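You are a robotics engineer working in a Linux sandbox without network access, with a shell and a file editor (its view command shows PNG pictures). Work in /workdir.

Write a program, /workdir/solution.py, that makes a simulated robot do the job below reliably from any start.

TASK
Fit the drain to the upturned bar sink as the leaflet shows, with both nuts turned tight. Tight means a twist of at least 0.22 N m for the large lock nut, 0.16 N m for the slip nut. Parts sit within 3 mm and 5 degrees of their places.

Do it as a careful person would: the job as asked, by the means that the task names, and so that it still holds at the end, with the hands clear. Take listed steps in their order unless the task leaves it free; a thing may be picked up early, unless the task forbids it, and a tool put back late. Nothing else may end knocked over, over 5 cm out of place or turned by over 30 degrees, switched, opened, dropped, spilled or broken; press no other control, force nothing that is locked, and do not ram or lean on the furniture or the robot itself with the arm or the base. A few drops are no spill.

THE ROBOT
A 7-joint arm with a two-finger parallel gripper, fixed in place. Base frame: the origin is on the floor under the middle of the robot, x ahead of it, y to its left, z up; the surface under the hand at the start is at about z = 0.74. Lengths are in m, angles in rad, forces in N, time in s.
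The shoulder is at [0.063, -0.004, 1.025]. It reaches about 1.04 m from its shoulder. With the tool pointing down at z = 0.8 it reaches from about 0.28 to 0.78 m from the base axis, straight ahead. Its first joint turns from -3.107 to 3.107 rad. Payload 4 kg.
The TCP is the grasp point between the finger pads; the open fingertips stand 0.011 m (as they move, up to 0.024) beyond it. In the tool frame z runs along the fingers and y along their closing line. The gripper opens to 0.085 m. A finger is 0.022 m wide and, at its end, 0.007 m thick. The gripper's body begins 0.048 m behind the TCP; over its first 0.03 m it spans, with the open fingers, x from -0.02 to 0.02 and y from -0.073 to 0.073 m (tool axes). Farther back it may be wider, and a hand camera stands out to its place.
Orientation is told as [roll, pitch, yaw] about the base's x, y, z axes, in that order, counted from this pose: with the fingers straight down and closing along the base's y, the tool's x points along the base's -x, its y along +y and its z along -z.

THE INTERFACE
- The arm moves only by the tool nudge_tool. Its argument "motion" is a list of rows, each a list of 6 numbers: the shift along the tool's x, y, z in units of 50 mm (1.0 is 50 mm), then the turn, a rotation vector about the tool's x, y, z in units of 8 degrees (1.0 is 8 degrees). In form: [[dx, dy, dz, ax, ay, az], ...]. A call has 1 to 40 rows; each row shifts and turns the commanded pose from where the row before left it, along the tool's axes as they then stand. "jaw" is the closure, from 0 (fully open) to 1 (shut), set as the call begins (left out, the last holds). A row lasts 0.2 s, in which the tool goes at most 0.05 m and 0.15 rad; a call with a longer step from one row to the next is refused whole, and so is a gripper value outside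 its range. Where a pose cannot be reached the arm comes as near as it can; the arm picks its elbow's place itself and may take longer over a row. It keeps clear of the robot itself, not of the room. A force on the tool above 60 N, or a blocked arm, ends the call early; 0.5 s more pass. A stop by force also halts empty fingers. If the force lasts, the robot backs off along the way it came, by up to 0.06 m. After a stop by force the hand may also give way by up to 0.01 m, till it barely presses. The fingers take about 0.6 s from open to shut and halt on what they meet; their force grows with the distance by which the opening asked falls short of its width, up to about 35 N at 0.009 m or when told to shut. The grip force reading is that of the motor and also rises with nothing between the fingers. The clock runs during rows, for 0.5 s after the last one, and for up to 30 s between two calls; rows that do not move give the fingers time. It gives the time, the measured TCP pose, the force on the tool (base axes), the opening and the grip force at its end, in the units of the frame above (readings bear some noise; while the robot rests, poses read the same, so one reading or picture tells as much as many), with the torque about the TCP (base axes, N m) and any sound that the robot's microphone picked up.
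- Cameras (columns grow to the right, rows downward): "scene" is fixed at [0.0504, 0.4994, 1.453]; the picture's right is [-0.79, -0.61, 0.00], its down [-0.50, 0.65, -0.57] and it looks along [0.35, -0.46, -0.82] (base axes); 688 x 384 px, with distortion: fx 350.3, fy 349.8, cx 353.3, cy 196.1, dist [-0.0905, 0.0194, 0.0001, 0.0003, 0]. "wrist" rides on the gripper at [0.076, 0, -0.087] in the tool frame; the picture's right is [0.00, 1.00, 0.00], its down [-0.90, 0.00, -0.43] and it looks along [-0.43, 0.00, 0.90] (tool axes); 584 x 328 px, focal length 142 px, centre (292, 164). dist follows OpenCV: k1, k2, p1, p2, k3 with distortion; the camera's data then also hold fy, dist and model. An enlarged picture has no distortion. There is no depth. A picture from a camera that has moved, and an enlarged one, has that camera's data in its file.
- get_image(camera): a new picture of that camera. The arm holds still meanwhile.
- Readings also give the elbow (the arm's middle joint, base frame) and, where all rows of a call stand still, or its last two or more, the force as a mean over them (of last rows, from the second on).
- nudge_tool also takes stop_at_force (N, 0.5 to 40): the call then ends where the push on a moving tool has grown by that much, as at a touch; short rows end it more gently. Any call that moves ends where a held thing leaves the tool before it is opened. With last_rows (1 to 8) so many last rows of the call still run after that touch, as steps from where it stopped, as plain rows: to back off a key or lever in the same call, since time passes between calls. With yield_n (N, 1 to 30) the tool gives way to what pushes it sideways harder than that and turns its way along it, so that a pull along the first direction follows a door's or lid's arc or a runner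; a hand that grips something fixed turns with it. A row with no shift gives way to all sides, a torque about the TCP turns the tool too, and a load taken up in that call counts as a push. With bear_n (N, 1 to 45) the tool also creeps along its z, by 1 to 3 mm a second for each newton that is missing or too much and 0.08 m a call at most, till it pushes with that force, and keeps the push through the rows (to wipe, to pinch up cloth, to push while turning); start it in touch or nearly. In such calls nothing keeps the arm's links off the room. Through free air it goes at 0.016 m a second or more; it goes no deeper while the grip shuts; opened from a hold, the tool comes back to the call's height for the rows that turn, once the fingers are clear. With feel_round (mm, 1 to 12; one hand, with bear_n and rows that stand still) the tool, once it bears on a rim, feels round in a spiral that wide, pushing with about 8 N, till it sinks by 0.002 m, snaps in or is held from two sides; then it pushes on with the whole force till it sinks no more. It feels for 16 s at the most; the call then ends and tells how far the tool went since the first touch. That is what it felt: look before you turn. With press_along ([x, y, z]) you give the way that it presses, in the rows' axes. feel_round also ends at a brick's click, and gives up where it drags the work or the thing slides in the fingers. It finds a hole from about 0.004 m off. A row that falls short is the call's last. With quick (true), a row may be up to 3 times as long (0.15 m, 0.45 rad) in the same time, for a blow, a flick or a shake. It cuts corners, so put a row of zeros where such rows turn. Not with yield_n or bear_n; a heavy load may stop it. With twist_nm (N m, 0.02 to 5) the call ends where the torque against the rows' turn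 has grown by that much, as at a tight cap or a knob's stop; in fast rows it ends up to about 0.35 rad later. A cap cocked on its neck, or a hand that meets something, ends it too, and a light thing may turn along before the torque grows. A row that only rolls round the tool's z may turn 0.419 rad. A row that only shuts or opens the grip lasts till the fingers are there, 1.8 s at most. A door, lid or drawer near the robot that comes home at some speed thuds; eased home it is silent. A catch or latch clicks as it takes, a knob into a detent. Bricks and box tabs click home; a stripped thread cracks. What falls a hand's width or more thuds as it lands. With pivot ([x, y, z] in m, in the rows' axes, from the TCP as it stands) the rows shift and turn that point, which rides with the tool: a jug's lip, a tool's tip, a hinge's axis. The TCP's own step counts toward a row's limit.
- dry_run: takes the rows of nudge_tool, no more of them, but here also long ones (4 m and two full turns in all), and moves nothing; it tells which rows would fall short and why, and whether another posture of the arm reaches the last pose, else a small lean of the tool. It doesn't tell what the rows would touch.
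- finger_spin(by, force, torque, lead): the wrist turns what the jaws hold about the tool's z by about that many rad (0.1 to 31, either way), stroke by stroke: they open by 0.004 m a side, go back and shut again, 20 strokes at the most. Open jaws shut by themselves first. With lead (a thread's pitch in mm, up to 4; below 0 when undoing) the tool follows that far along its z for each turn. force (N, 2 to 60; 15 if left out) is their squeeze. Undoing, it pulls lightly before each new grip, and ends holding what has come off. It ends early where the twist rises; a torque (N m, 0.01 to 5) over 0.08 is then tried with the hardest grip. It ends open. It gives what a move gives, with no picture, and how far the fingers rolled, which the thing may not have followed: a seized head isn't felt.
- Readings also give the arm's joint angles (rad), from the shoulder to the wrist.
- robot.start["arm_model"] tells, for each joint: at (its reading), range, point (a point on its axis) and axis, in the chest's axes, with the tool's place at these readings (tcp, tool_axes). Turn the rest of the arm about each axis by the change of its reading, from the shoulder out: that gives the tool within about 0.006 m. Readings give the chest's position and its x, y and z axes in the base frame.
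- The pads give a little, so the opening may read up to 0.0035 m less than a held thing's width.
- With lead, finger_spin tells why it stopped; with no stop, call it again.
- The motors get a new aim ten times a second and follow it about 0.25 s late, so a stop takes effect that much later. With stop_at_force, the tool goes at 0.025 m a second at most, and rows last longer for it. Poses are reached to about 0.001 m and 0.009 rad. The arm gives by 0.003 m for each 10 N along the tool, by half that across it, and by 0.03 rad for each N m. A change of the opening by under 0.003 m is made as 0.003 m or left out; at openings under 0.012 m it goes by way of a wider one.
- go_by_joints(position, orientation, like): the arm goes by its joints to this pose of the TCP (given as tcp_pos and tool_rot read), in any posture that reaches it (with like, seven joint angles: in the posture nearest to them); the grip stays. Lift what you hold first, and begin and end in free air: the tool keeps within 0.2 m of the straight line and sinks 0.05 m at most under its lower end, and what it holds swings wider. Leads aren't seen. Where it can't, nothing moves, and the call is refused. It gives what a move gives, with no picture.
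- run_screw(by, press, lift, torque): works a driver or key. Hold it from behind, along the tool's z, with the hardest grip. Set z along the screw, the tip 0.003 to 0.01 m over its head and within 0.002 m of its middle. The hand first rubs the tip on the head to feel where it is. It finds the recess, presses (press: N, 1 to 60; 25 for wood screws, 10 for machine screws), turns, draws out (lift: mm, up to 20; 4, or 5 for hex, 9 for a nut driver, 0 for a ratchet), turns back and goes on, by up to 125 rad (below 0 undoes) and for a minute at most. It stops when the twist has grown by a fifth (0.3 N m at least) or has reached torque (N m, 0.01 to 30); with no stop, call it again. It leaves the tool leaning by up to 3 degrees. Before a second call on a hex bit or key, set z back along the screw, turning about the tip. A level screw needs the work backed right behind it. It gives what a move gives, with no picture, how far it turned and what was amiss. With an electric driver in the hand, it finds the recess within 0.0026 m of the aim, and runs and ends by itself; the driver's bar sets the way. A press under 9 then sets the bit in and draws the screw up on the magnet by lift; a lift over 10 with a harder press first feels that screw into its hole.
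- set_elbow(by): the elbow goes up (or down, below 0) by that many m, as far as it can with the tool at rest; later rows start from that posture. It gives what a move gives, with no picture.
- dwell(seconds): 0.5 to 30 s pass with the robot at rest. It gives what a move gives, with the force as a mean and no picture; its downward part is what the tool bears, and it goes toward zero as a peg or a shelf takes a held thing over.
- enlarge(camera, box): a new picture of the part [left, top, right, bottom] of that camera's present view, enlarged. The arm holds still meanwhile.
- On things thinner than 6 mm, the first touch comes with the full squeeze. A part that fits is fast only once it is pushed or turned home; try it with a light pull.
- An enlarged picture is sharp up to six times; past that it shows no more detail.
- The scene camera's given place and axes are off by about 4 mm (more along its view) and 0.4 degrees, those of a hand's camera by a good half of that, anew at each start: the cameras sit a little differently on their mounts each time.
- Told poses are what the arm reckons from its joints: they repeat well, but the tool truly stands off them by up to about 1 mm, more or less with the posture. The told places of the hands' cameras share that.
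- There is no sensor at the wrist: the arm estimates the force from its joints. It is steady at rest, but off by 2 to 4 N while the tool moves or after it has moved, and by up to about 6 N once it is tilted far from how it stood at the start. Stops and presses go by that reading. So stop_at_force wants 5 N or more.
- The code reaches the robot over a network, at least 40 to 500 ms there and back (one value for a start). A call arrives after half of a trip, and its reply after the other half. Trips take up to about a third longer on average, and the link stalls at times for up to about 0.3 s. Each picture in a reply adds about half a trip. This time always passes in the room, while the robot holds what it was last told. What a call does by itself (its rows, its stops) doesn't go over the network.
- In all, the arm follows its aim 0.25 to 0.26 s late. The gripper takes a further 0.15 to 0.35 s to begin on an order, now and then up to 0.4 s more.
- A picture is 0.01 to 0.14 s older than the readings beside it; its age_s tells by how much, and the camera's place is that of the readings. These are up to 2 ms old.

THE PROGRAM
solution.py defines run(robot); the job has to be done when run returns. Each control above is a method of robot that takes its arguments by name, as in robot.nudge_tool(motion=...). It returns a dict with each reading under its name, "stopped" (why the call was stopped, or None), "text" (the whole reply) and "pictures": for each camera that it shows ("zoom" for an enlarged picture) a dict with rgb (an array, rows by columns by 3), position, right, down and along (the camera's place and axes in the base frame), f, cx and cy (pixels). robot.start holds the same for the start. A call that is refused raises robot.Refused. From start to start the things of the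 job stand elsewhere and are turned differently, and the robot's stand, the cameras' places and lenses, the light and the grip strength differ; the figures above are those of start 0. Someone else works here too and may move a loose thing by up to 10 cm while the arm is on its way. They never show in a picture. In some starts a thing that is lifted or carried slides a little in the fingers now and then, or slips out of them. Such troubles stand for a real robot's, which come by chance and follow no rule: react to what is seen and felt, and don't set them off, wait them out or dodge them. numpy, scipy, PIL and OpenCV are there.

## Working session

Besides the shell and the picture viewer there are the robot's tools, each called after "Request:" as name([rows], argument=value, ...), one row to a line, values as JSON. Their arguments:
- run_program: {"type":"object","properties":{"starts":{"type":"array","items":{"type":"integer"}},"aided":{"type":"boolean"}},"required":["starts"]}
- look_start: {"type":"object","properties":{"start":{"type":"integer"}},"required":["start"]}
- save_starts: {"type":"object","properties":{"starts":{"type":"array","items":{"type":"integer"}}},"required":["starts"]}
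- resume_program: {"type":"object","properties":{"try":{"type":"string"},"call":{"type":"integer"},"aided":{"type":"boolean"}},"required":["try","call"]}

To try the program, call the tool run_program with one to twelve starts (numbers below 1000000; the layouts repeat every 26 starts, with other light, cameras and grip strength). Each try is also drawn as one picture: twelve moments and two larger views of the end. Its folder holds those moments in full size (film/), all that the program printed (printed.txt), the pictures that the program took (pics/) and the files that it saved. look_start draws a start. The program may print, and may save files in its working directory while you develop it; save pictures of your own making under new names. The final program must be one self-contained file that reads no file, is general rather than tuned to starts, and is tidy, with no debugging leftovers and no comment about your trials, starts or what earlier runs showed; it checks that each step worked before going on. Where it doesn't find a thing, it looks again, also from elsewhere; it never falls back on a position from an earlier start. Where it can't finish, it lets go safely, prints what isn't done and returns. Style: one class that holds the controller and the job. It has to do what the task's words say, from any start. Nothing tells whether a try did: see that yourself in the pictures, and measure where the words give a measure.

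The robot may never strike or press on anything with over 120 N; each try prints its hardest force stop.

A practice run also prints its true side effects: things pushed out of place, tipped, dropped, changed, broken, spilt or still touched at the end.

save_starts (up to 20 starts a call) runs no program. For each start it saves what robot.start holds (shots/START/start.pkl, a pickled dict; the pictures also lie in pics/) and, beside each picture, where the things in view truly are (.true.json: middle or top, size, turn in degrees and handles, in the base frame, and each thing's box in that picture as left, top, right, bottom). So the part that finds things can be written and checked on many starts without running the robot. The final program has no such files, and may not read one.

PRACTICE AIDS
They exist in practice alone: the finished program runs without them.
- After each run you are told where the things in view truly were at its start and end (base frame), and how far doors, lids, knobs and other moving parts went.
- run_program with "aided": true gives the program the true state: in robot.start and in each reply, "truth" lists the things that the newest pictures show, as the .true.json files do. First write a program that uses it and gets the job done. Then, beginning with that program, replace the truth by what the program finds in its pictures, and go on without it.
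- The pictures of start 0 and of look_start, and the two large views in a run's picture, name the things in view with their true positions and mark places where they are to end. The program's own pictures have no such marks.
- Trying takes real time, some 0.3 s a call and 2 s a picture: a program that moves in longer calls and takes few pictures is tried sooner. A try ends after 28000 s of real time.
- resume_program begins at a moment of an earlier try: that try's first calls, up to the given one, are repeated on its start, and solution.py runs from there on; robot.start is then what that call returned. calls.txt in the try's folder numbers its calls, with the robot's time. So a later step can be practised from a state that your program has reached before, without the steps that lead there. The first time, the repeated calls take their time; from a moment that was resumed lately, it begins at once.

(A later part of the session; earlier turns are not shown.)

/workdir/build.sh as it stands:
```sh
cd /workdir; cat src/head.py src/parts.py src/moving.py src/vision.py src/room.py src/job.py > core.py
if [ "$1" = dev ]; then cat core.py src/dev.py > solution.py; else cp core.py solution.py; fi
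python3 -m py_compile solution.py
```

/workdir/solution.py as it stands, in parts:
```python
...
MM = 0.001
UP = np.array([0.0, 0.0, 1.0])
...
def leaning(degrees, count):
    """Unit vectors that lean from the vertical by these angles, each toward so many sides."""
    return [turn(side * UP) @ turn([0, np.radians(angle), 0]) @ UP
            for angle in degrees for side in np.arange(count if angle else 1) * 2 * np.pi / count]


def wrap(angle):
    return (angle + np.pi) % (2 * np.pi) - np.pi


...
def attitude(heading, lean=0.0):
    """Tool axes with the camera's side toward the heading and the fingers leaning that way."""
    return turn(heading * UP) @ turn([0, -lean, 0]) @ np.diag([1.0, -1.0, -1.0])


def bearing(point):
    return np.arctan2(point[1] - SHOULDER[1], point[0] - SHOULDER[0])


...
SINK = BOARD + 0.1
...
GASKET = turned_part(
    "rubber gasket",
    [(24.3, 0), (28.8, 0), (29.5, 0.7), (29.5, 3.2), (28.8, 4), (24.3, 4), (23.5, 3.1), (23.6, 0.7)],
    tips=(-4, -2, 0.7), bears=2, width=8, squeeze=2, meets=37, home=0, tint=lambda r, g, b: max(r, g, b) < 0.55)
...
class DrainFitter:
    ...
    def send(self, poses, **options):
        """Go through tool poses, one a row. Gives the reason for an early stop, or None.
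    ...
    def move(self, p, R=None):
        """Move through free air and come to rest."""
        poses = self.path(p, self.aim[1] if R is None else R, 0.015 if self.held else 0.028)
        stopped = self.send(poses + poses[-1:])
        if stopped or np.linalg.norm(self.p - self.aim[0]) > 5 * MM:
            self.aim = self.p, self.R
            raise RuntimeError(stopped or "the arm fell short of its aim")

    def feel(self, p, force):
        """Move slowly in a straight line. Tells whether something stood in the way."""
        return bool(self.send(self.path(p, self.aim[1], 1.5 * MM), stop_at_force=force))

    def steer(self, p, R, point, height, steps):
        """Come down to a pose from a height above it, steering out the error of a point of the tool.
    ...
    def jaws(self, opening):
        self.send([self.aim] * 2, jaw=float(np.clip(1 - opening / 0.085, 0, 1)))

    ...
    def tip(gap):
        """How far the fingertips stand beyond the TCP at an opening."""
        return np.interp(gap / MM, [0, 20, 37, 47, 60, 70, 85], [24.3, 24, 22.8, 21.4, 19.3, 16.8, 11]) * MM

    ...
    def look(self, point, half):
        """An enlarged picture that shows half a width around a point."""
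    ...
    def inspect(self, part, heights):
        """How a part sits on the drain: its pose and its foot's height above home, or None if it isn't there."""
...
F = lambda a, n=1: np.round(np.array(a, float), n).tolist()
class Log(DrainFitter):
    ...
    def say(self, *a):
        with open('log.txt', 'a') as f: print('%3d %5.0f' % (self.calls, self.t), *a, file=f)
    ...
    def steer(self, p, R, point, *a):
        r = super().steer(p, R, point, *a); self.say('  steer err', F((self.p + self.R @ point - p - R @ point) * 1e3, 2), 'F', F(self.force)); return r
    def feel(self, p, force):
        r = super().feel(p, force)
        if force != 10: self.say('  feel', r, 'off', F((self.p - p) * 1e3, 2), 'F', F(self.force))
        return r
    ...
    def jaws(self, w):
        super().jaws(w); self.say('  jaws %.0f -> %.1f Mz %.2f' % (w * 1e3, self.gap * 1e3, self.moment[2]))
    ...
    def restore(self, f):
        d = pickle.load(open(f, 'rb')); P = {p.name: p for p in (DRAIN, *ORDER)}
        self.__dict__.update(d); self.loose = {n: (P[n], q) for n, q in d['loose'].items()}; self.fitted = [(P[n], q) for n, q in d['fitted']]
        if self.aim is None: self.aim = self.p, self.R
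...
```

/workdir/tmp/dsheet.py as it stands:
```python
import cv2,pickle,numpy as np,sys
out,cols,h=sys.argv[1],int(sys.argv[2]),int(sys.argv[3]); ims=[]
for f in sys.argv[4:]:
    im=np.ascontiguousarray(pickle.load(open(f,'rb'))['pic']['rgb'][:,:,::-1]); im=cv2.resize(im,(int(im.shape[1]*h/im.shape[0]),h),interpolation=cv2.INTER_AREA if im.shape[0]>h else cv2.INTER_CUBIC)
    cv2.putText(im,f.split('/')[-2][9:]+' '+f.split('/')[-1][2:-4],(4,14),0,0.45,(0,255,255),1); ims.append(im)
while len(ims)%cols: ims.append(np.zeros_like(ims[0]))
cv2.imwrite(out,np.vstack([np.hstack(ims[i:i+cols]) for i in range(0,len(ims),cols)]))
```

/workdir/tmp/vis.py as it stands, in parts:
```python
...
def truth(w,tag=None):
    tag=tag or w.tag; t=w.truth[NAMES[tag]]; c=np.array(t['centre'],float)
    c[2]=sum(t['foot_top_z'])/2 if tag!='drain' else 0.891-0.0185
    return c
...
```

```bash
cd /workdir; awk '/===== fiber/{exit} {print}' runs/026_start60/log.txt | cut -c1-220 | sed -n 1,200p; cat runs/026_start60/printed.txt
```

```text
  1     1   jaws 85 -> 85.1 Mz -0.03
  7    23   loc drain OK  0.80 [656.4, -198.9, 873.7] d [-3.2, -1.0, 1.2] slant 0.0
  9    26   loc drain OK  0.81 [656.6, -199.2, 873.4] d [0.2, -0.3, 0.9] slant 0.0
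 11    31   loc drain OK  0.80 [656.9, -201.8, 873.1] d [0.5, -2.9, 0.6] slant 0.0
 13    35   loc drain OK  0.79 [656.6, -199.3, 873.0] d [0.1, -0.4, 0.5] slant 0.0
 15    40   loc drain OK  0.78 [654.1, -199.0, 873.1] d [-2.4, -0.1, 0.6] slant 0.0
 15    40 mount [-0.8, 1.7, 0.6, -0.6, -0.7, -0.4] drain [655.2, -200.7, 872.6] board 90.0
 16    41   jaws 85 -> 85.1 Mz -0.03
 19    49 survey {'slip ': [656.0, -416.0, 762.0], 'tailp': [786.0, -379.0, 792.0], 'colla': [573.0, -437.0, 761.0]}
 20    54   jaws 85 -> 85.1 Mz -0.17
 22    57 survey {'fiber': [656.0, 14.0, 763.0], 'lock ': [778.0, -17.0, 760.0], 'rubbe': [566.0, 14.0, 764.0]}
 22    57 ===== rubber gasket
 26    67   jaws 85 -> 85.1 Mz -0.24
 28    70 survey {'fiber': [656.0, 14.0, 763.0], 'rubbe': [566.0, 14.0, 764.0]}
 28    70 grip rubber gasket [566.5, -10.9, 782.2] open 22 swing 0.0 lean 0
 29    77   jaws 22 -> 22.0 Mz 0.02
 32    82   loc rubber gasket OK  0.77 [565.4, 14.5, 764.2] d [-0.4, 0.2, 0.2] slant 0.1
 32    82 grip rubber gasket [566.1, -10.7, 782.4] open 22 swing -0.0 lean 0
 37    90   steer err [-0.31, 0.22, -0.44] F [0.4, 0.3, 1.3]
 38    90   loc rubber gasket OK  0.67 [565.4, 14.5, 764.4] d [-0.0, 0.1, 0.2] slant 0.1
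 39    92   jaws 6 -> 8.0 Mz -0.09
 41    93   loc rubber gasket OK  0.64 [565.3, 13.9, 785.2] d [-0.3, 0.0, -0.1] slant 0.2
 41    93   held [-0.0, -25.1, 17.7] [-0.1, 0.1] gap 8.0 moved 0.3
 44   100   loc rubber gasket OK  0.70 [619.0, -151.7, 912.4] d [0.1, -0.1, 0.0] slant 0.3
 44   100   held [0.1, -25.1, 17.7] [-0.0, 0.1] gap 8.0 moved 0.1
 46   102   loc drain OK  0.85 [655.3, -200.7, 872.8] d [0.1, -0.0, 0.2] slant 0.0
 48   104   loc rubber gasket OK  0.70 [655.6, -200.6, 905.0] d [0.2, -0.0, -0.2] slant 0.3
 48   104   held [0.3, -25.1, 17.9] [-0.0, 0.1] gap 8.0 moved 0.3
 52   109   steer err [-0.56, -0.56, 0.63] F [-0.8, 0.0, 0.3]
 53   110   jaws 22 -> 22.0 Mz -0.05
 56   113   loc rubber gasket OK  0.45 [651.1, -200.5, 859.5] d [-4.2, 0.1, 3.5] slant 10.6
 57   114   jaws 49 -> 48.6 Mz -0.01
 61   119   steer err [-0.02, 0.07, 0.02] F [0.2, 1.6, 0.4]
 62   125   feel False off [1.11, 1.2, 15.58] F [-6.3, 3.4, 21.8]
 63   126   STOP stopped in row 3: the held thing left the tool; the commanded pose is now the measured one [0.655, -0.2003, 0.934] [0.9, 0.0, -2.3] [-0.05, -0.03, -0.07] 0.0486
 63   126 PUT BACK stopped in row 3: the held thing left the tool; the commanded pose is now the measured one {'rubbe': [0.654, -0.2, 0.87], 'fiber': [0.655, 0.015, 0.763], 'colla': [0.572, -0.436, 0.761], 'flang': [0.78
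 64   127   jaws 61 -> 60.9 Mz -0.04
 70   139   loc rubber gasket BAD 0.22 [649.0, -201.1, 853.5] d [-6.2, -0.5, -2.5] slant 2.9
 70   139   loc rubber gasket OK  0.76 [654.9, -200.7, 870.9] d [-0.3, 0.0, -1.1] slant 17.3
 71   141   jaws 49 -> 48.6 Mz -0.10
 75   149   steer err [0.08, -0.13, -0.48] F [-2.1, 0.0, -1.2]
 76   155   feel False off [1.58, -0.13, 8.64] F [0.2, 1.7, 11.0]
 77   156   STOP stopped in row 3: the held thing left the tool; the commanded pose is now the measured one [0.6547, -0.2008, 0.9336] [-1.1, 0.9, -1.0] [-0.11, -0.16, 0.13] 0.0486
 77   156 PUT BACK stopped in row 3: the held thing left the tool; the commanded pose is now the measured one {'rubbe': [0.653, -0.2, 0.87], 'fiber': [0.655, 0.015, 0.763], 'colla': [0.572, -0.436, 0.761], 'flang': [0.78
 78   157   jaws 61 -> 60.9 Mz 0.05
 84   170   loc rubber gasket BAD 0.31 [649.2, -200.9, 854.7] d [-6.0, -0.2, -1.3] slant 6.1
 84   170   loc rubber gasket OK  0.67 [653.8, -200.7, 870.7] d [-1.4, -0.0, -1.3] slant 16.0
 85   172   jaws 49 -> 48.6 Mz 0.02
 89   178   steer err [0.38, -0.23, 0.32] F [-0.1, 0.6, -0.5]
 90   184   feel False off [0.31, -0.39, 6.34] F [-1.3, 2.3, 10.0]
 93   188   loc rubber gasket BAD 0.28 [649.1, -201.6, 855.0] d [-6.1, -1.0, -1.0] slant 4.8
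 93   188   loc rubber gasket OK  0.72 [653.5, -201.2, 871.8] d [-1.8, -0.5, -0.2] slant 19.3
 94   190   jaws 49 -> 48.6 Mz -0.02
 98   196   steer err [-0.62, -0.13, -0.08] F [0.7, 1.7, 0.1]
 99   202   feel False off [0.77, 0.44, 6.34] F [-1.8, 2.7, 9.2]
100   203   STOP stopped in row 3: the held thing left the tool; the commanded pose is now the measured one [0.6548, -0.2013, 0.9341] [0.1, 1.3, -1.6] [-0.26, -0.15, -0.03] 0.0486
100   203 PUT BACK stopped in row 3: the held thing left the tool; the commanded pose is now the measured one {'rubbe': [0.653, -0.201, 0.87], 'fiber': [0.655, 0.015, 0.763], 'colla': [0.572, -0.436, 0.761], 'flang': [0.
101   204   jaws 61 -> 60.9 Mz -0.12
107   216   loc rubber gasket BAD 0.30 [650.5, -201.9, 857.9] d [-4.8, -1.2, 1.9] slant 7.1
107   216   loc rubber gasket OK  0.68 [653.6, -201.3, 870.6] d [-1.6, -0.6, -1.4] slant 17.3
108   218   jaws 49 -> 48.6 Mz -0.14
112   224   steer err [0.28, -0.13, -0.28] F [0.5, 0.4, 1.1]
113   230   feel False off [0.42, 0.08, 6.14] F [0.0, 0.4, 10.1]
114   231   STOP stopped in row 3: the held thing left the tool; the commanded pose is now the measured one [0.6541, -0.2013, 0.9335] [0.3, 0.3, -1.3] [-0.08, 0.12, -0.24] 0.0486
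114   231 PUT BACK stopped in row 3: the held thing left the tool; the commanded pose is now the measured one {'rubbe': [0.653, -0.201, 0.87], 'fiber': [0.655, 0.015, 0.763], 'colla': [0.572, -0.436, 0.761], 'flang': [0.
115   233   jaws 61 -> 60.9 Mz -0.06
121   245   loc rubber gasket BAD 0.30 [650.9, -202.0, 859.3] d [-4.3, -1.3, 3.3] slant 7.5
121   245   loc rubber gasket OK  0.69 [653.8, -201.7, 870.6] d [-1.5, -1.0, -1.4] slant 17.2
122   247   jaws 49 -> 48.6 Mz -0.12
126   253   steer err [0.08, -0.03, 0.32] F [-0.6, 1.4, 0.6]
127   259   feel False off [0.28, 0.07, 6.64] F [-1.2, 2.4, 10.9]
130   263   loc rubber gasket BAD 0.28 [650.2, -202.1, 857.5] d [-5.1, -1.4, 1.5] slant 6.0
130   263   loc rubber gasket OK  0.71 [653.5, -201.8, 871.8] d [-1.7, -1.1, -0.2] slant 18.7
131   264   jaws 49 -> 48.6 Mz -0.18
135   271   steer err [0.38, 0.67, 0.22] F [-0.2, 1.1, 0.4]
136   276   feel False off [0.46, 0.26, 5.94] F [-0.9, 3.0, 9.5]
137   277   STOP stopped in row 3: the held thing left the tool; the commanded pose is now the measured one [0.6551, -0.2011, 0.9335] [0.1, 0.6, -2.1] [-0.09, 0.08, -0.01] 0.0486
137   277 PUT BACK stopped in row 3: the held thing left the tool; the commanded pose is now the measured one {'rubbe': [0.653, -0.201, 0.87], 'fiber': [0.655, 0.015, 0.763], 'colla': [0.572, -0.436, 0.761], 'flang': [0.
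138   279   jaws 61 -> 60.9 Mz -0.05
144   291   loc rubber gasket BAD 0.30 [650.5, -202.4, 858.5] d [-4.7, -1.7, 2.5] slant 7.6
144   291   loc rubber gasket OK  0.68 [653.5, -201.9, 870.5] d [-1.8, -1.2, -1.5] slant 17.3
145   293   jaws 49 -> 48.6 Mz -0.14
149   299   steer err [-0.02, -0.23, -0.08] F [0.1, 0.9, 0.7]
150   305   feel False off [-0.35, 0.12, -0.36] F [-1.0, 1.2, -0.4]
153   309   loc rubber gasket OK  0.56 [654.3, -201.8, 856.6] d [-0.9, -1.1, 0.6] slant 0.9
Trouble with the rubber gasket: stopped in row 3: the held thing left the tool; the commanded pose is now the measured one.
Trouble with the rubber gasket: stopped in row 3: the held thing left the tool; the commanded pose is now the measured one.
Trouble with the rubber gasket: stopped in row 3: the held thing left the tool; the commanded pose is now the measured one.
Trouble with the rubber gasket: stopped in row 3: the held thing left the tool; the commanded pose is now the measured one.
Trouble with the rubber gasket: stopped in row 3: the held thing left the tool; the commanded pose is now the measured one.
Trouble with the collared washer: the collared washer is no longer where it was.
The drain is fitted and both nuts are tight.
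```

```bash
cd /workdir; python3 tmp/dsheet.py tmp/a.png 3 330 runs/026_start60/v_048.pkl runs/026_start60/v_056.pkl runs/026_start60/v_070.pkl runs/026_start60/v_093.pkl runs/026_start60/v_144.pkl runs/026_start60/v_153.pkl; awk '/===== fiber/{exit} {print}' runs/026_start62/log.txt | cut -c1-200 | sed -n 12,200p
```

```text
 21    55 ===== rubber gasket
 25    64   jaws 85 -> 85.1 Mz -0.22
 27    68 survey {'lock ': [570.0, 16.0, 760.0], 'fiber': [645.0, -16.0, 763.0], 'rubbe': [735.0, -16.0, 764.0]}
 27    68 grip rubber gasket [735.9, 9.3, 782.2] open 22 swing 0.0 lean 0
 28    74   jaws 22 -> 22.3 Mz -0.13
 31    79   loc rubber gasket OK  0.69 [735.5, -15.7, 764.0] d [0.2, 0.2, 0.0] slant 0.3
 31    79 grip rubber gasket [736.2, 9.5, 782.4] open 22 swing 0.0 lean 0
 36    87   steer err [0.2, -0.3, -0.17] F [-0.2, -0.3, 0.2]
 37    87   loc rubber gasket OK  0.64 [735.4, -15.9, 764.1] d [-0.2, -0.2, -0.1] slant 0.0
 38    89   jaws 6 -> 7.9 Mz -0.10
 40    90   loc rubber gasket OK  0.59 [735.7, -15.7, 784.8] d [0.3, -0.2, -0.0] slant 0.3
 40    90   held [-0.2, 25.2, 18.2] [-0.0, -0.1] gap 7.9 moved 0.4
 43    98   loc rubber gasket OK  0.53 [587.1, 217.1, 924.4] d [-0.1, 0.2, 11.9] slant 0.8
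 43    98   held [-0.1, 25.0, 6.3] [-0.7, 0.0] gap 7.6 moved 11.9
 45   100   loc drain OK  0.86 [645.6, 199.6, 872.3] d [0.2, 0.1, -0.1] slant 0.0
 47   102   loc rubber gasket OK  0.50 [644.7, 202.4, 903.9] d [0.1, -0.1, -0.3] slant 0.4
 47   102   held [-0.1, 25.2, 6.6] [-0.8, -0.0] gap 7.6 moved 0.3
 51   106   steer err [0.01, 0.04, -0.39] F [0.1, 0.5, -1.2]
 52   108   jaws 22 -> 22.3 Mz 0.01
 55   110   loc rubber gasket OK  0.57 [643.3, 199.8, 862.7] d [-2.2, 0.3, 6.7] slant 17.4
 56   112   jaws 49 -> 49.1 Mz -0.21
 60   117   steer err [-0.26, -0.2, 0.12] F [-0.2, 0.4, -0.4]
 61   123   STOP stopped in row 25: the force on the tool changed by as much as was asked; the commanded pose now lies on the row's line, as far along as the tool got [0.6461, 0.1996, 0.9004] [-0.9, 0
 61   123   feel True off [0.34, 0.02, 21.13] F [-0.9, 0.3, 3.6]
 64   126   loc rubber gasket BAD 0.24 [641.1, 201.0, 860.9] d [-4.4, 1.5, 4.9] slant 17.5
 64   126   loc rubber gasket OK  0.62 [645.6, 200.5, 870.7] d [0.1, 1.0, -1.3] slant 25.9
 65   128   jaws 49 -> 48.4 Mz -0.27
 69   132   steer err [0.04, 0.2, -0.28] F [-0.6, 1.0, 0.4]
 70   137   feel False off [1.63, -4.9, 16.0] F [-4.5, -7.5, 25.1]
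 73   140   loc rubber gasket OK  0.42 [643.7, 198.9, 861.1] d [-1.8, -0.6, 5.1] slant 13.1
 74   141   jaws 49 -> 48.4 Mz -0.11
 78   147   steer err [0.24, 1.0, -0.28] F [-1.5, 0.8, -0.2]
 79   153   feel False off [0.4, 0.13, 13.9] F [-4.8, -1.1, 22.0]
 80   154   STOP stopped in row 3: the held thing left the tool; the commanded pose is now the measured one [0.6452, 0.1994, 0.9318] [0.1, 0.6, -0.8] [0.11, 0.15, -0.11] 0.0484
 80   154 PUT BACK stopped in row 3: the held thing left the tool; the commanded pose is now the measured one {'rubbe': [0.645, 0.2, 0.87], 'fiber': [0.645, -0.015, 0.763], 'colla': [0.552, 0.472, 0.7
 81   155   jaws 60 -> 60.5 Mz -0.15
 87   167   loc rubber gasket OK  0.45 [645.2, 199.2, 867.3] d [-0.2, -0.3, 11.3] slant 13.4
 88   168   jaws 49 -> 49.1 Mz -0.19
 92   174   steer err [-0.56, 1.1, -0.18] F [0.0, -0.6, -0.8]
 93   179   feel False off [-0.13, 0.58, -0.26] F [-1.1, -0.2, 0.0]
 96   182   loc rubber gasket OK  0.44 [645.6, 199.0, 856.0] d [0.1, -0.5, -0.0] slant 2.3
```

View /workdir/tmp/a.png

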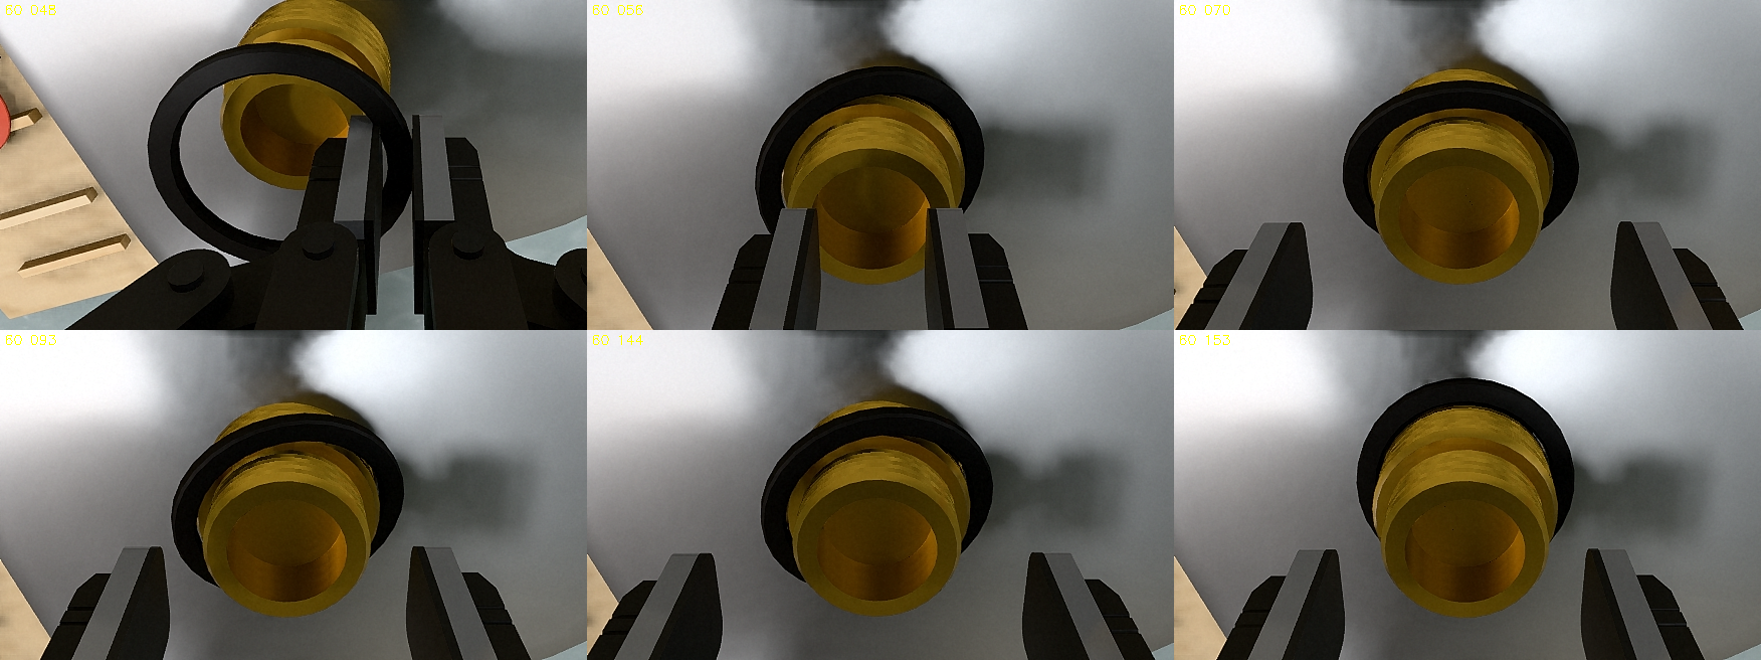

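```bash
cd /workdir; ls runs/026_start60/*.pkl | grep s_ | head; sed -n 62,80p runs/026_start60/calls.txt | cut -c1-200
./build.sh dev; cat >> solution.py <<'EOF'

def run(robot):
    o = Log(robot); o.restore('/workdir/runs/026_start60/s_068.pkl'); o.aim = o.p, o.R
    part = GASKET
    heights = [(16, leaning([0, 12, 24], 12))]
    pose, above = o.inspect(part, heights)
    o.say('axis', F(pose[1], 3), 'bearing', bearing(o.middle))
    toward = bearing(o.middle)
    high_side = np.arctan2(-pose[1][1], -pose[1][0])
    R = attitude(toward + wrap(2 * (high_side + np.pi / 2 - toward)) / 2)
    o.jaws(0.049)
    seat = o.middle + (SINK + part.home * MM + part.height + o.tip(0.049)) * UP
    o.move(seat + 0.055 * UP, R)
    o.steer(seat + 0.036 * UP, R, np.zeros(3), 0.008, 2)
    for k in range(6):
        o.feel(o.aim[0] - 0.006 * UP, 30)
        o.look(o.middle + 0.87 * UP, 0.045)
        o.say('z', F(o.p * 1e3), o.truth['rubber gasket']['centre'], 'gap', o.gap)
    for k in range(3):
        o.send([(o.aim[0] + 0.008 * UP, o.aim[1])] * 2)
        o.look(o.middle + 0.87 * UP, 0.045)
        o.say('z', F(o.p * 1e3), o.truth['rubber gasket']['centre'], 'gap', o.gap)
EOF
```

```text
runs/026_start60/s_022.pkl
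runs/026_start60/s_054.pkl
runs/026_start60/s_068.pkl
runs/026_start60/s_082.pkl
runs/026_start60/s_105.pkl
runs/026_start60/s_119.pkl
runs/026_start60/s_142.pkl
runs/026_start60/s_153.pkl
runs/026_start60/s_186.pkl
runs/026_start60/s_188.pkl
62 124.6 s nudge_tool
63 125.7 s nudge_tool
64 127.1 s nudge_tool
65 128.7 s nudge_tool
66 130.4 s nudge_tool
67 134.6 s go_by_joints
68 135.6 s nudge_tool
69 139.2 s nudge_tool
70 139.3 s enlarge
71 141.3 s nudge_tool
72 145.5 s nudge_tool
73 146.5 s nudge_tool
74 147.7 s nudge_tool
75 148.9 s nudge_tool
76 154.6 s nudge_tool
77 155.5 s nudge_tool
78 156.9 s nudge_tool
79 158.6 s nudge_tool
80 160.2 s nudge_tool
```

Request:
resume_program(try="runs/026_start60", call=68, aided=true)

```text
start 60: the program ran to its end; ended at 164 s after 25 calls; force stops 0; side effects: none; picture: runs/027_start60/film.png
truly, at the start (base frame, m): rubber gasket middle [0.565, 0.015, 0.764], turned -90.0 degrees; fiber ring middle [0.655, 0.015, 0.763], turned -90.0 degrees; collared washer middle [0.572, -0.436, 0.761], turned -153.0 degrees; flanged tailpiece middle [0.785, -0.378, 0.791], turned 139.0 degrees; large lock nut middle [0.777, -0.016, 0.76], turned -35.0 degrees; slip nut middle [0.655, -0.415, 0.761], turned -90.0 degrees
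truly, at the end (base frame, m): rubber gasket middle [0.653, -0.2, 0.87], turned -112.0 degrees; fiber ring middle [0.655, 0.015, 0.763], turned -90.0 degrees; collared washer middle [0.572, -0.436, 0.761], turned -153.0 degrees; flanged tailpiece middle [0.785, -0.378, 0.791], turned 139.0 degrees; large lock nut middle [0.777, -0.016, 0.76], turned -35.0 degrees; slip nut middle [0.655, -0.415, 0.761], turned -90.0 degrees; upturned bar sink middle [0.654, -0.2, 0.822], turned -90.0 degrees; sink drain board middle [0.655, -0.2, 0.752], turned -90.0 degrees; leaflet middle [0.932, -0.208, 0.873], turned -91.0 degrees
```

```bash
cd /workdir; cat runs/027_start60/log.txt | cut -c1-200; python3 tmp/dsheet.py tmp/a.png 3 330 $(ls runs/027_start60/v_*.pkl | tail -9)
```

```text
  2   139   loc rubber gasket OK  0.76 [654.5, -200.8, 871.0] d [-0.7, -0.1, -1.0] slant 17.3
  2   139 axis [-0.293, 0.048, 0.955] bearing -0.32516412555169644
  3   141   jaws 49 -> 48.6 Mz -0.19
  7   149   steer err [0.18, -0.43, 0.02] F [-1.6, 0.7, -0.5]
  8   150   feel False off [-1.67, -0.27, -0.89] F [-1.1, 0.7, -0.5]
  9   150 z [654.8, -200.6, 909.0] [0.654, -0.2, 0.87] gap 0.0486
 10   152   feel False off [-1.37, -0.77, -0.99] F [-1.2, 1.1, -0.9]
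 11   152 z [655.1, -201.1, 902.9] [0.654, -0.2, 0.87] gap 0.0486
 12   154   feel False off [-0.27, -0.77, 0.61] F [1.2, 0.7, 1.4]
 13   154 z [656.2, -201.1, 898.5] [0.654, -0.2, 0.87] gap 0.0497
 14   156   feel False off [0.83, -0.37, 1.61] F [2.6, 0.4, 2.6]
 15   156 z [657.3, -200.7, 893.5] [0.654, -0.2, 0.872] gap 0.05
 16   158   feel False off [0.53, -0.57, 3.11] F [2.1, -0.1, 4.6]
 17   158 z [657.0, -200.9, 889.0] [0.654, -0.2, 0.87] gap 0.0504
 18   160   feel False off [0.63, -0.87, 7.71] F [-0.8, 0.9, 12.2]
 19   160 z [657.1, -201.2, 887.6] [0.654, -0.2, 0.87] gap 0.0508
 21   161 z [656.1, -200.9, 887.8] [0.653, -0.2, 0.87] gap 0.0504
 22   162   STOP stopped in row 2: the held thing left the tool; the commanded pose is now the measured one [0.6562, -0.2003, 0.8924] [-0.3, -0.2, -1.7] [-0.16, -0.42, -0.13] 0.0504
 23   162 z [656.2, -200.3, 892.4] [0.653, -0.2, 0.87] gap 0.0504
 25   164 z [655.8, -200.2, 900.8] [0.653, -0.2, 0.87] gap 0.0486
```

View /workdir/tmp/a.png

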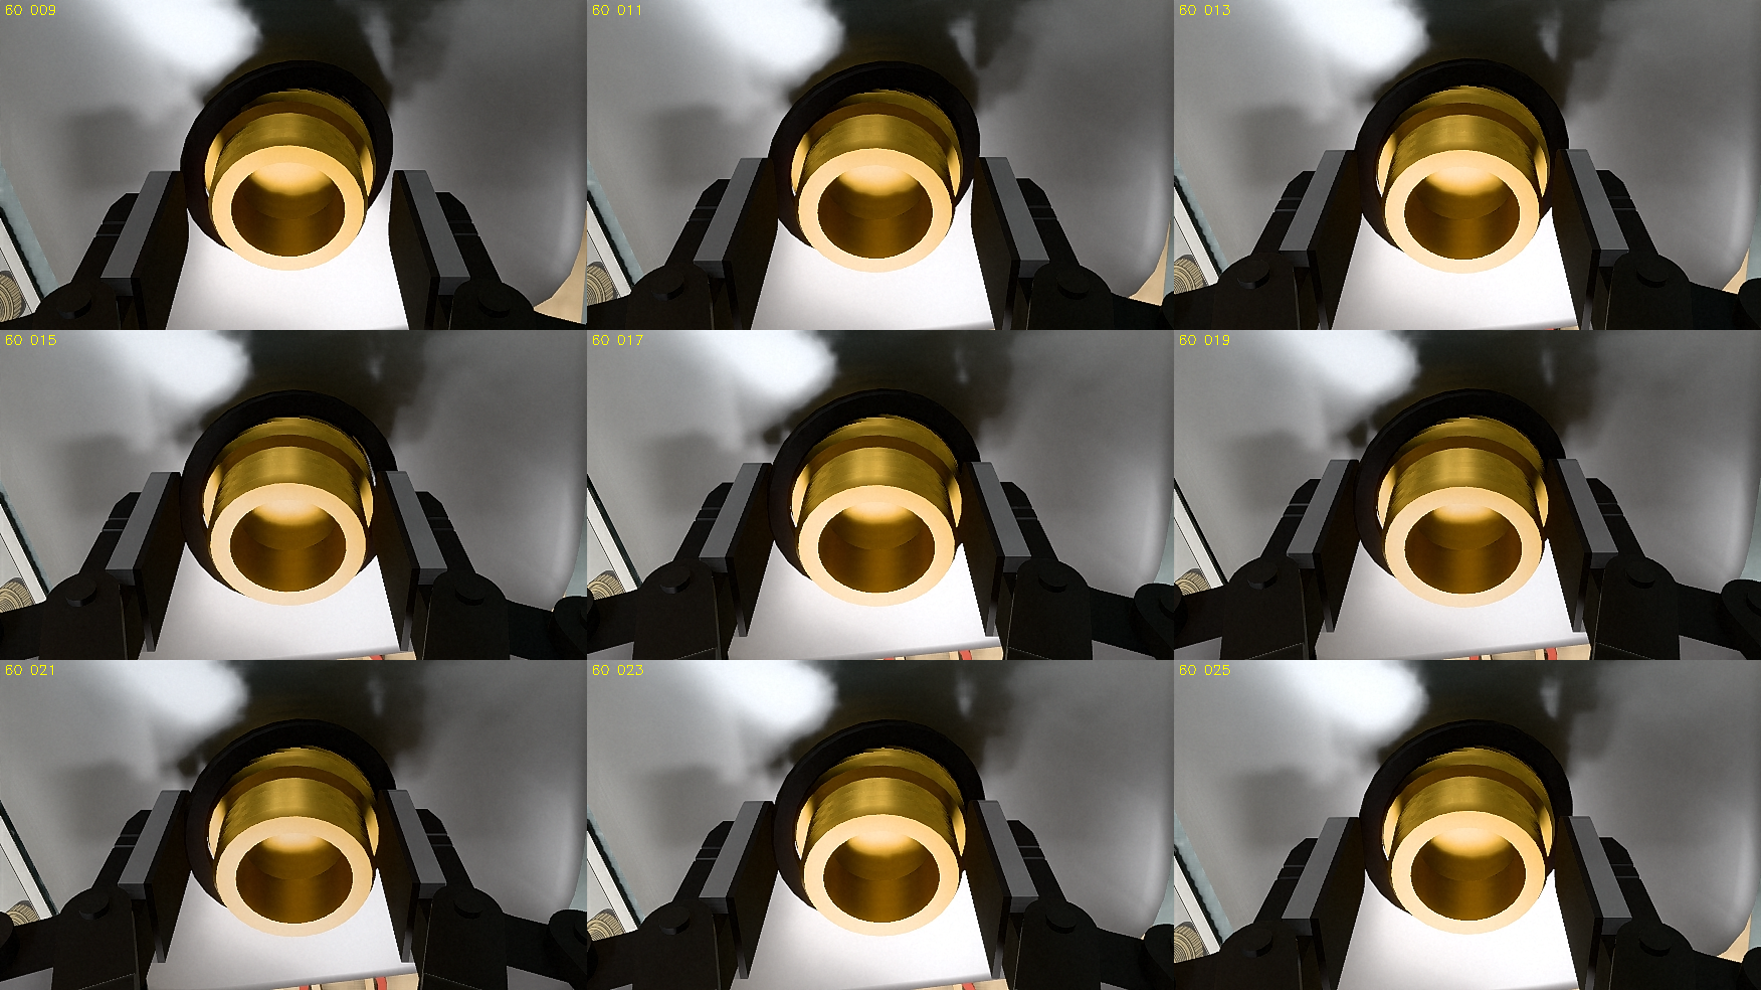

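```bash
cd /workdir; for d in runs/02[3-6]_*; do echo "## $d"; awk '/===== lock/{exit} /=====/{print} /jaws (22|73) ->/{if(pl){on=1}} /loc drain/{pl=1} /=====/{on=0;pl=0} on&&/loc (rubber|fiber).* OK|feel|STOP/{print}' $d/log.txt | cut -c1-120 | sed 's/  */ /g'; done 2>/dev/null | grep -v "026_start6[02]" | head -150
```

```text
## runs/023_start22
 65 469 ===== collared washer
101 527 ===== tailpiece
137 587 ===== slip nut
## runs/024_start26
 21 54 ===== rubber gasket
 56 109 loc rubber gasket OK 0.48 [595.8, 51.2, 855.9] d [-0.3, 0.5, -0.1] slant 2.9
 56 109 ===== fiber ring
 91 166 loc fiber ring OK 0.84 [596.5, 49.8, 858.4] d [0.4, -0.9, -0.6] slant 0.6
## runs/024_start40
 21 57 ===== rubber gasket
 56 110 loc rubber gasket OK 0.55 [604.8, -298.8, 856.2] d [0.3, 0.7, 0.2] slant 3.1
 56 110 ===== fiber ring
 91 168 loc fiber ring OK 0.76 [604.6, -299.4, 858.5] d [0.1, 0.2, -0.5] slant 0.4
## runs/024_start42
 22 62 ===== rubber gasket
## runs/024_start43
 22 57 ===== rubber gasket
 76 138 loc rubber gasket OK 0.57 [653.9, -150.8, 856.2] d [-0.7, -0.1, 0.2] slant 3.7
 76 138 ===== fiber ring
111 194 loc fiber ring OK 0.69 [655.2, -151.1, 857.8] d [0.6, -0.4, -1.2] slant 2.0
## runs/025_start26
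 22 58 loc rubber gasket OK 0.76 [686.3, -164.6, 763.9] d [1.3, 0.4, -0.1] slant 0.4
 40 81 loc rubber gasket OK 0.75 [687.1, -162.2, 763.4] d [1.1, 0.8, -0.6] slant 0.4
 58 103 loc rubber gasket OK 0.76 [686.6, -162.4, 763.7] d [1.6, 0.6, -0.3] slant 0.5
 76 126 loc rubber gasket OK 0.75 [686.9, -162.5, 763.6] d [0.9, 0.5, -0.4] slant 0.5
 94 148 loc rubber gasket OK 0.74 [686.6, -162.6, 763.7] d [1.6, 0.4, -0.3] slant 0.4
112 171 loc rubber gasket OK 0.73 [686.6, -162.9, 763.7] d [1.6, 0.1, -0.3] slant 0.4
129 193 loc rubber gasket OK 0.75 [686.7, -162.4, 763.7] d [1.7, 0.6, -0.3] slant 0.5
146 214 loc rubber gasket OK 0.74 [686.5, -161.8, 763.6] d [1.5, 0.2, -0.4] slant 0.4
164 240 loc rubber gasket OK 0.68 [627.7, -6.0, 855.9] d [1.7, 0.0, -0.1] slant 0.3
181 261 loc rubber gasket OK 0.69 [626.3, -6.6, 855.5] d [1.3, 0.4, -0.5] slant 0.4
198 283 loc rubber gasket OK 0.70 [626.5, -6.3, 855.8] d [1.5, 0.7, -0.2] slant 0.4
215 304 loc rubber gasket OK 0.68 [627.3, -6.0, 855.7] d [1.3, 1.0, -0.3] slant 0.4
232 326 loc rubber gasket OK 0.71 [626.7, -6.2, 855.5] d [1.7, 0.8, -0.5] slant 0.3
249 348 loc rubber gasket OK 0.71 [627.3, -5.9, 855.6] d [1.3, 1.1, -0.4] slant 0.3
266 369 loc rubber gasket OK 0.68 [626.8, -6.3, 855.8] d [1.8, 0.7, -0.2] slant 0.3
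283 390 loc rubber gasket OK 0.68 [627.1, -6.6, 855.6] d [1.1, 0.4, -0.4] slant 0.4
## runs/025_start40
 22 57 loc rubber gasket OK 0.71 [514.7, -84.6, 764.1] d [-0.3, 0.4, 0.1] slant 0.3
 40 79 loc rubber gasket OK 0.70 [514.6, -83.5, 764.0] d [-0.4, 0.5, 0.0] slant 0.2
 58 102 loc rubber gasket OK 0.72 [514.7, -83.7, 764.1] d [-0.3, 1.3, 0.1] slant 0.7
 76 125 loc rubber gasket OK 0.72 [514.1, -82.8, 763.9] d [-0.9, 1.2, -0.1] slant 0.6
 94 148 loc rubber gasket OK 0.71 [514.4, -83.6, 764.0] d [-0.6, 0.4, -0.0] slant 0.4
111 170 loc rubber gasket OK 0.71 [514.5, -83.3, 764.2] d [-0.5, 0.7, 0.2] slant 0.4
128 192 loc rubber gasket OK 0.73 [514.6, -83.6, 763.8] d [-0.4, 0.4, -0.2] slant 0.9
145 214 loc rubber gasket OK 0.71 [514.5, -83.3, 764.2] d [-0.5, 0.7, 0.2] slant 0.2
163 239 loc rubber gasket OK 0.73 [575.3, -241.4, 856.0] d [0.3, 0.6, -0.0] slant 0.3
180 260 loc rubber gasket OK 0.72 [575.1, -241.1, 856.0] d [0.1, 0.9, 0.0] slant 0.3
197 282 loc rubber gasket OK 0.72 [574.2, -240.8, 855.9] d [0.2, 0.2, -0.1] slant 0.3
214 304 loc rubber gasket OK 0.73 [574.2, -240.8, 855.9] d [0.2, 1.2, -0.1] slant 0.3
231 325 loc rubber gasket OK 0.71 [574.1, -240.9, 856.0] d [0.1, 1.1, -0.0] slant 0.2
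248 346 loc rubber gasket OK 0.73 [574.6, -241.5, 855.9] d [-0.4, 0.5, -0.1] slant 0.3
265 368 loc rubber gasket OK 0.73 [574.7, -241.2, 855.9] d [-0.3, 0.8, -0.1] slant 0.2
282 390 loc rubber gasket OK 0.72 [574.9, -240.9, 856.0] d [-0.1, 0.1, -0.0] slant 0.2
288 397 STOP stopped in row 3: the held thing left the tool; the commanded pose is now the measured one [0.5758, -0.
## runs/025_start42
 29 82 loc rubber gasket OK 0.69 [367.2, -672.1, 764.2] d [-0.8, -0.1, 0.2] slant 0.1
 47 116 loc rubber gasket OK 0.66 [364.0, -664.3, 764.2] d [-1.0, -0.3, 0.2] slant 0.2
 65 142 loc rubber gasket OK 0.70 [363.5, -663.9, 764.0] d [-0.5, 0.1, -0.0] slant 0.7
 71 151 STOP stopped in row 3: the held thing left the tool; the commanded pose is now the measured one [0.3788, -0.
 77 158 loc rubber gasket OK 0.45 [342.0, -651.4, 763.0] d [-1.0, -0.4, 1.0] slant 8.2
 95 184 loc rubber gasket OK 0.70 [367.9, -672.3, 764.2] d [-0.1, -0.3, 0.2] slant 0.2
113 217 loc rubber gasket OK 0.66 [363.7, -664.6, 764.0] d [-0.3, -0.6, 0.0] slant 0.3
130 242 loc rubber gasket OK 0.73 [363.4, -664.1, 764.1] d [-0.6, -0.1, 0.1] slant 0.6
144 263 loc rubber gasket OK 0.65 [360.1, -661.6, 764.3] d [-0.9, -0.6, 0.3] slant 0.2
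162 291 loc rubber gasket OK 0.72 [475.3, -394.2, 856.0] d [-0.7, -0.2, -0.0] slant 0.2
179 315 loc rubber gasket OK 0.68 [475.4, -394.2, 856.0] d [-0.6, -0.2, 0.0] slant 0.2
196 340 loc rubber gasket OK 0.69 [475.2, -393.9, 856.2] d [-0.8, 0.1, 0.2] slant 0.3
213 364 loc rubber gasket OK 0.73 [475.3, -393.9, 855.9] d [-0.7, -0.9, -0.1] slant 0.2
230 389 loc rubber gasket OK 0.70 [474.8, -393.7, 856.4] d [-0.2, -0.7, 0.4] slant 0.3
247 413 loc rubber gasket OK 0.71 [474.7, -394.2, 856.1] d [-0.3, -0.2, 0.1] slant 0.3
264 437 loc rubber gasket OK 0.71 [475.3, -393.8, 856.2] d [-0.7, -0.8, 0.2] slant 0.2
281 461 loc rubber gasket OK 0.68 [475.1, -394.0, 856.0] d [0.1, 0.0, 0.0] slant 0.2
## runs/025_start43
 23 56 loc rubber gasket OK 0.70 [564.8, 64.5, 764.3] d [-0.2, -0.5, 0.3] slant 0.2
 41 77 loc rubber gasket OK 0.70 [564.4, 65.4, 764.2] d [-0.6, -0.6, 0.2] slant 0.2
 59 99 loc rubber gasket OK 0.72 [565.0, 65.2, 764.1] d [0.0, -0.8, 0.1] slant 0.8
 77 120 loc rubber gasket OK 0.71 [564.1, 65.3, 763.8] d [0.1, 0.3, -0.2] slant 0.7
 95 142 loc rubber gasket OK 0.68 [563.9, 65.0, 764.2] d [-0.1, -0.0, 0.2] slant 0.2
112 163 loc rubber gasket OK 0.71 [564.2, 64.5, 764.2] d [-0.8, -0.5, 0.2] slant 0.4
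129 184 loc rubber gasket OK 0.70 [564.1, 64.9, 764.0] d [0.1, -0.1, -0.0] slant 0.6
146 205 loc rubber gasket OK 0.71 [556.8, 65.3, 764.2] d [-0.2, -0.7, 0.2] slant 0.3
164 228 loc rubber gasket OK 0.71 [624.6, -93.0, 855.9] d [-0.4, 0.0, -0.1] slant 0.4
181 248 loc rubber gasket OK 0.71 [625.0, -93.1, 856.1] d [0.0, -0.1, 0.1] slant 0.4
199 270 loc rubber gasket OK 0.71 [624.7, -92.8, 855.9] d [-0.3, -0.8, -0.1] slant 0.4
216 290 loc rubber gasket OK 0.72 [625.0, -93.2, 856.1] d [-0.0, -0.2, 0.1] slant 0.4
230 308 loc rubber gasket OK 0.71 [624.9, -93.8, 855.8] d [-0.1, -0.8, -0.2] slant 0.4
247 328 loc rubber gasket OK 0.71 [625.2, -93.1, 856.1] d [0.2, -0.1, 0.1] slant 0.4
265 350 loc rubber gasket OK 0.71 [624.7, -93.5, 856.0] d [-0.3, -0.5, 0.0] slant 0.4
282 370 loc rubber gasket OK 0.70 [625.2, -93.2, 856.0] d [-0.8, -0.2, -0.0] slant 0.4
288 377 STOP stopped in row 3: the held thing left the tool; the commanded pose is now the measured one [0.6246, -0.
## runs/026_start53
 21 54 ===== rubber gasket
 55 108 loc rubber gasket OK 0.58 [604.9, -250.0, 856.2] d [-0.7, 0.1, 0.2] slant 4.7
 61 123 feel False off [0.19, -0.02, -0.2] F [0.6, 1.1, 0.2]
 64 128 loc rubber gasket OK 0.57 [604.8, -250.0, 856.0] d [-0.8, 0.2, -0.0] slant 3.4
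 64 128 ===== fiber ring
 99 184 loc fiber ring OK 0.82 [606.3, -250.3, 858.3] d [0.7, -0.2, -0.7] slant 0.6
## runs/026_start54
 22 65 ===== rubber gasket
 56 133 loc rubber gasket OK 0.45 [645.8, 99.7, 855.3] d [-0.0, -0.6, -0.7] slant 3.1
 56 133 ===== fiber ring
 91 204 loc fiber ring OK 0.75 [646.2, 99.9, 858.5] d [0.4, -0.4, -0.5] slant 0.4
## runs/026_start56
 21 58 ===== rubber gasket
 55 113 loc rubber gasket OK 0.53 [604.9, -300.4, 856.0] d [0.6, 0.1, 0.0] slant 6.2
 61 128 feel False off [-0.29, -0.05, 0.11] F [1.4, -0.2, 1.2]
 64 134 loc rubber gasket OK 0.54 [605.1, -300.5, 856.1] d [0.7, -0.0, 0.1] slant 2.3
 64 134 ===== fiber ring
111 208 loc fiber ring OK 0.70 [604.8, -300.2, 858.8] d [0.4, 0.2, -0.2] slant 0.1
 22 57 ===== rubber gasket
 56 113 loc rubber gasket OK 0.45 [651.1, -200.5, 859.5] d [-4.2, 0.1, 3.5] slant 10.6
 62 125 feel False off [1.11, 1.2, 15.58] F [-6.3, 3.4, 21.8]
 63 126 STOP stopped in row 3: the held thing left the tool; the commanded pose is now the measured one [0.655, -0.2
 70 139 loc rubber gasket OK 0.76 [654.9, -200.7, 870.9] d [-0.3, 0.0, -1.1] slant 17.3
 76 155 feel False off [1.58, -0.13, 8.64] F [0.2, 1.7, 11.0]
 77 156 STOP stopped in row 3: the held thing left the tool; the commanded pose is now the measured one [0.6547, -0.
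 84 170 loc rubber gasket OK 0.67 [653.8, -200.7, 870.7] d [-1.4, -0.0, -1.3] slant 16.0
 90 184 feel False off [0.31, -0.39, 6.34] F [-1.3, 2.3, 10.0]
 93 188 loc rubber gasket OK 0.72 [653.5, -201.2, 871.8] d [-1.8, -0.5, -0.2] slant 19.3
 99 202 feel False off [0.77, 0.44, 6.34] F [-1.8, 2.7, 9.2]
100 203 STOP stopped in row 3: the held thing left the tool; the commanded pose is now the measured one [0.6548, -0.
107 216 loc rubber gasket OK 0.68 [653.6, -201.3, 870.6] d [-1.6, -0.6, -1.4] slant 17.3
113 230 feel False off [0.42, 0.08, 6.14] F [0.0, 0.4, 10.1]
114 231 STOP stopped in row 3: the held thing left the tool; the commanded pose is now the measured one [0.6541, -0.
121 245 loc rubber gasket OK 0.69 [653.8, -201.7, 870.6] d [-1.5, -1.0, -1.4] slant 17.2
127 259 feel False off [0.28, 0.07, 6.64] F [-1.2, 2.4, 10.9]
130 263 loc rubber gasket OK 0.71 [653.5, -201.8, 871.8] d [-1.7, -1.1, -0.2] slant 18.7
136 276 feel False off [0.46, 0.26, 5.94] F [-0.9, 3.0, 9.5]
137 277 STOP stopped in row 3: the held thing left the tool; the commanded pose is now the measured one [0.6551, -0.
144 291 loc rubber gasket OK 0.68 [653.5, -201.9, 870.5] d [-1.8, -1.2, -1.5] slant 17.3
150 305 feel False off [-0.35, 0.12, -0.36] F [-1.0, 1.2, -0.4]
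153 309 loc rubber gasket OK 0.56 [654.3, -201.8, 856.6] d [-0.9, -1.1, 0.6] slant 0.9
153 309 ===== fiber ring
188 368 loc fiber ring OK 0.80 [654.5, -202.1, 859.1] d [-0.8, -1.5, 0.1] slant 0.4
## runs/026_start61
 22 64 ===== rubber gasket
 56 128 loc rubber gasket OK 0.67 [604.8, -152.8, 871.4] d [-0.2, -1.8, -0.6] slant 23.6
 62 142 feel False off [-0.03, 0.16, 0.38] F [0.7, -0.7, 0.2]
 65 145 loc rubber gasket OK 0.53 [604.8, -150.5, 855.9] d [-0.3, 0.5, -0.1] slant 4.7
 71 161 feel False off [0.1, -0.19, -0.02] F [-1.8, -0.8, 0.9]
 74 167 loc rubber gasket OK 0.51 [605.0, -150.4, 855.8] d [-0.0, 0.6, -0.2] slant 2.5
 74 167 ===== fiber ring
109 233 loc fiber ring OK 0.75 [605.2, -151.4, 859.2] d [0.2, -0.5, 0.2] slant 0.9
 21 55 ===== rubber gasket
 55 110 loc rubber gasket OK 0.57 [643.3, 199.8, 862.7] d [-2.2, 0.3, 6.7] slant 17.4
 61 123 STOP stopped in row 25: the force on the tool changed by as much as was asked; the commanded pose now lies o
 61 123 feel True off [0.34, 0.02, 21.13] F [-0.9, 0.3, 3.6]
 64 126 loc rubber gasket OK 0.62 [645.6, 200.5, 870.7] d [0.1, 1.0, -1.3] slant 25.9
```

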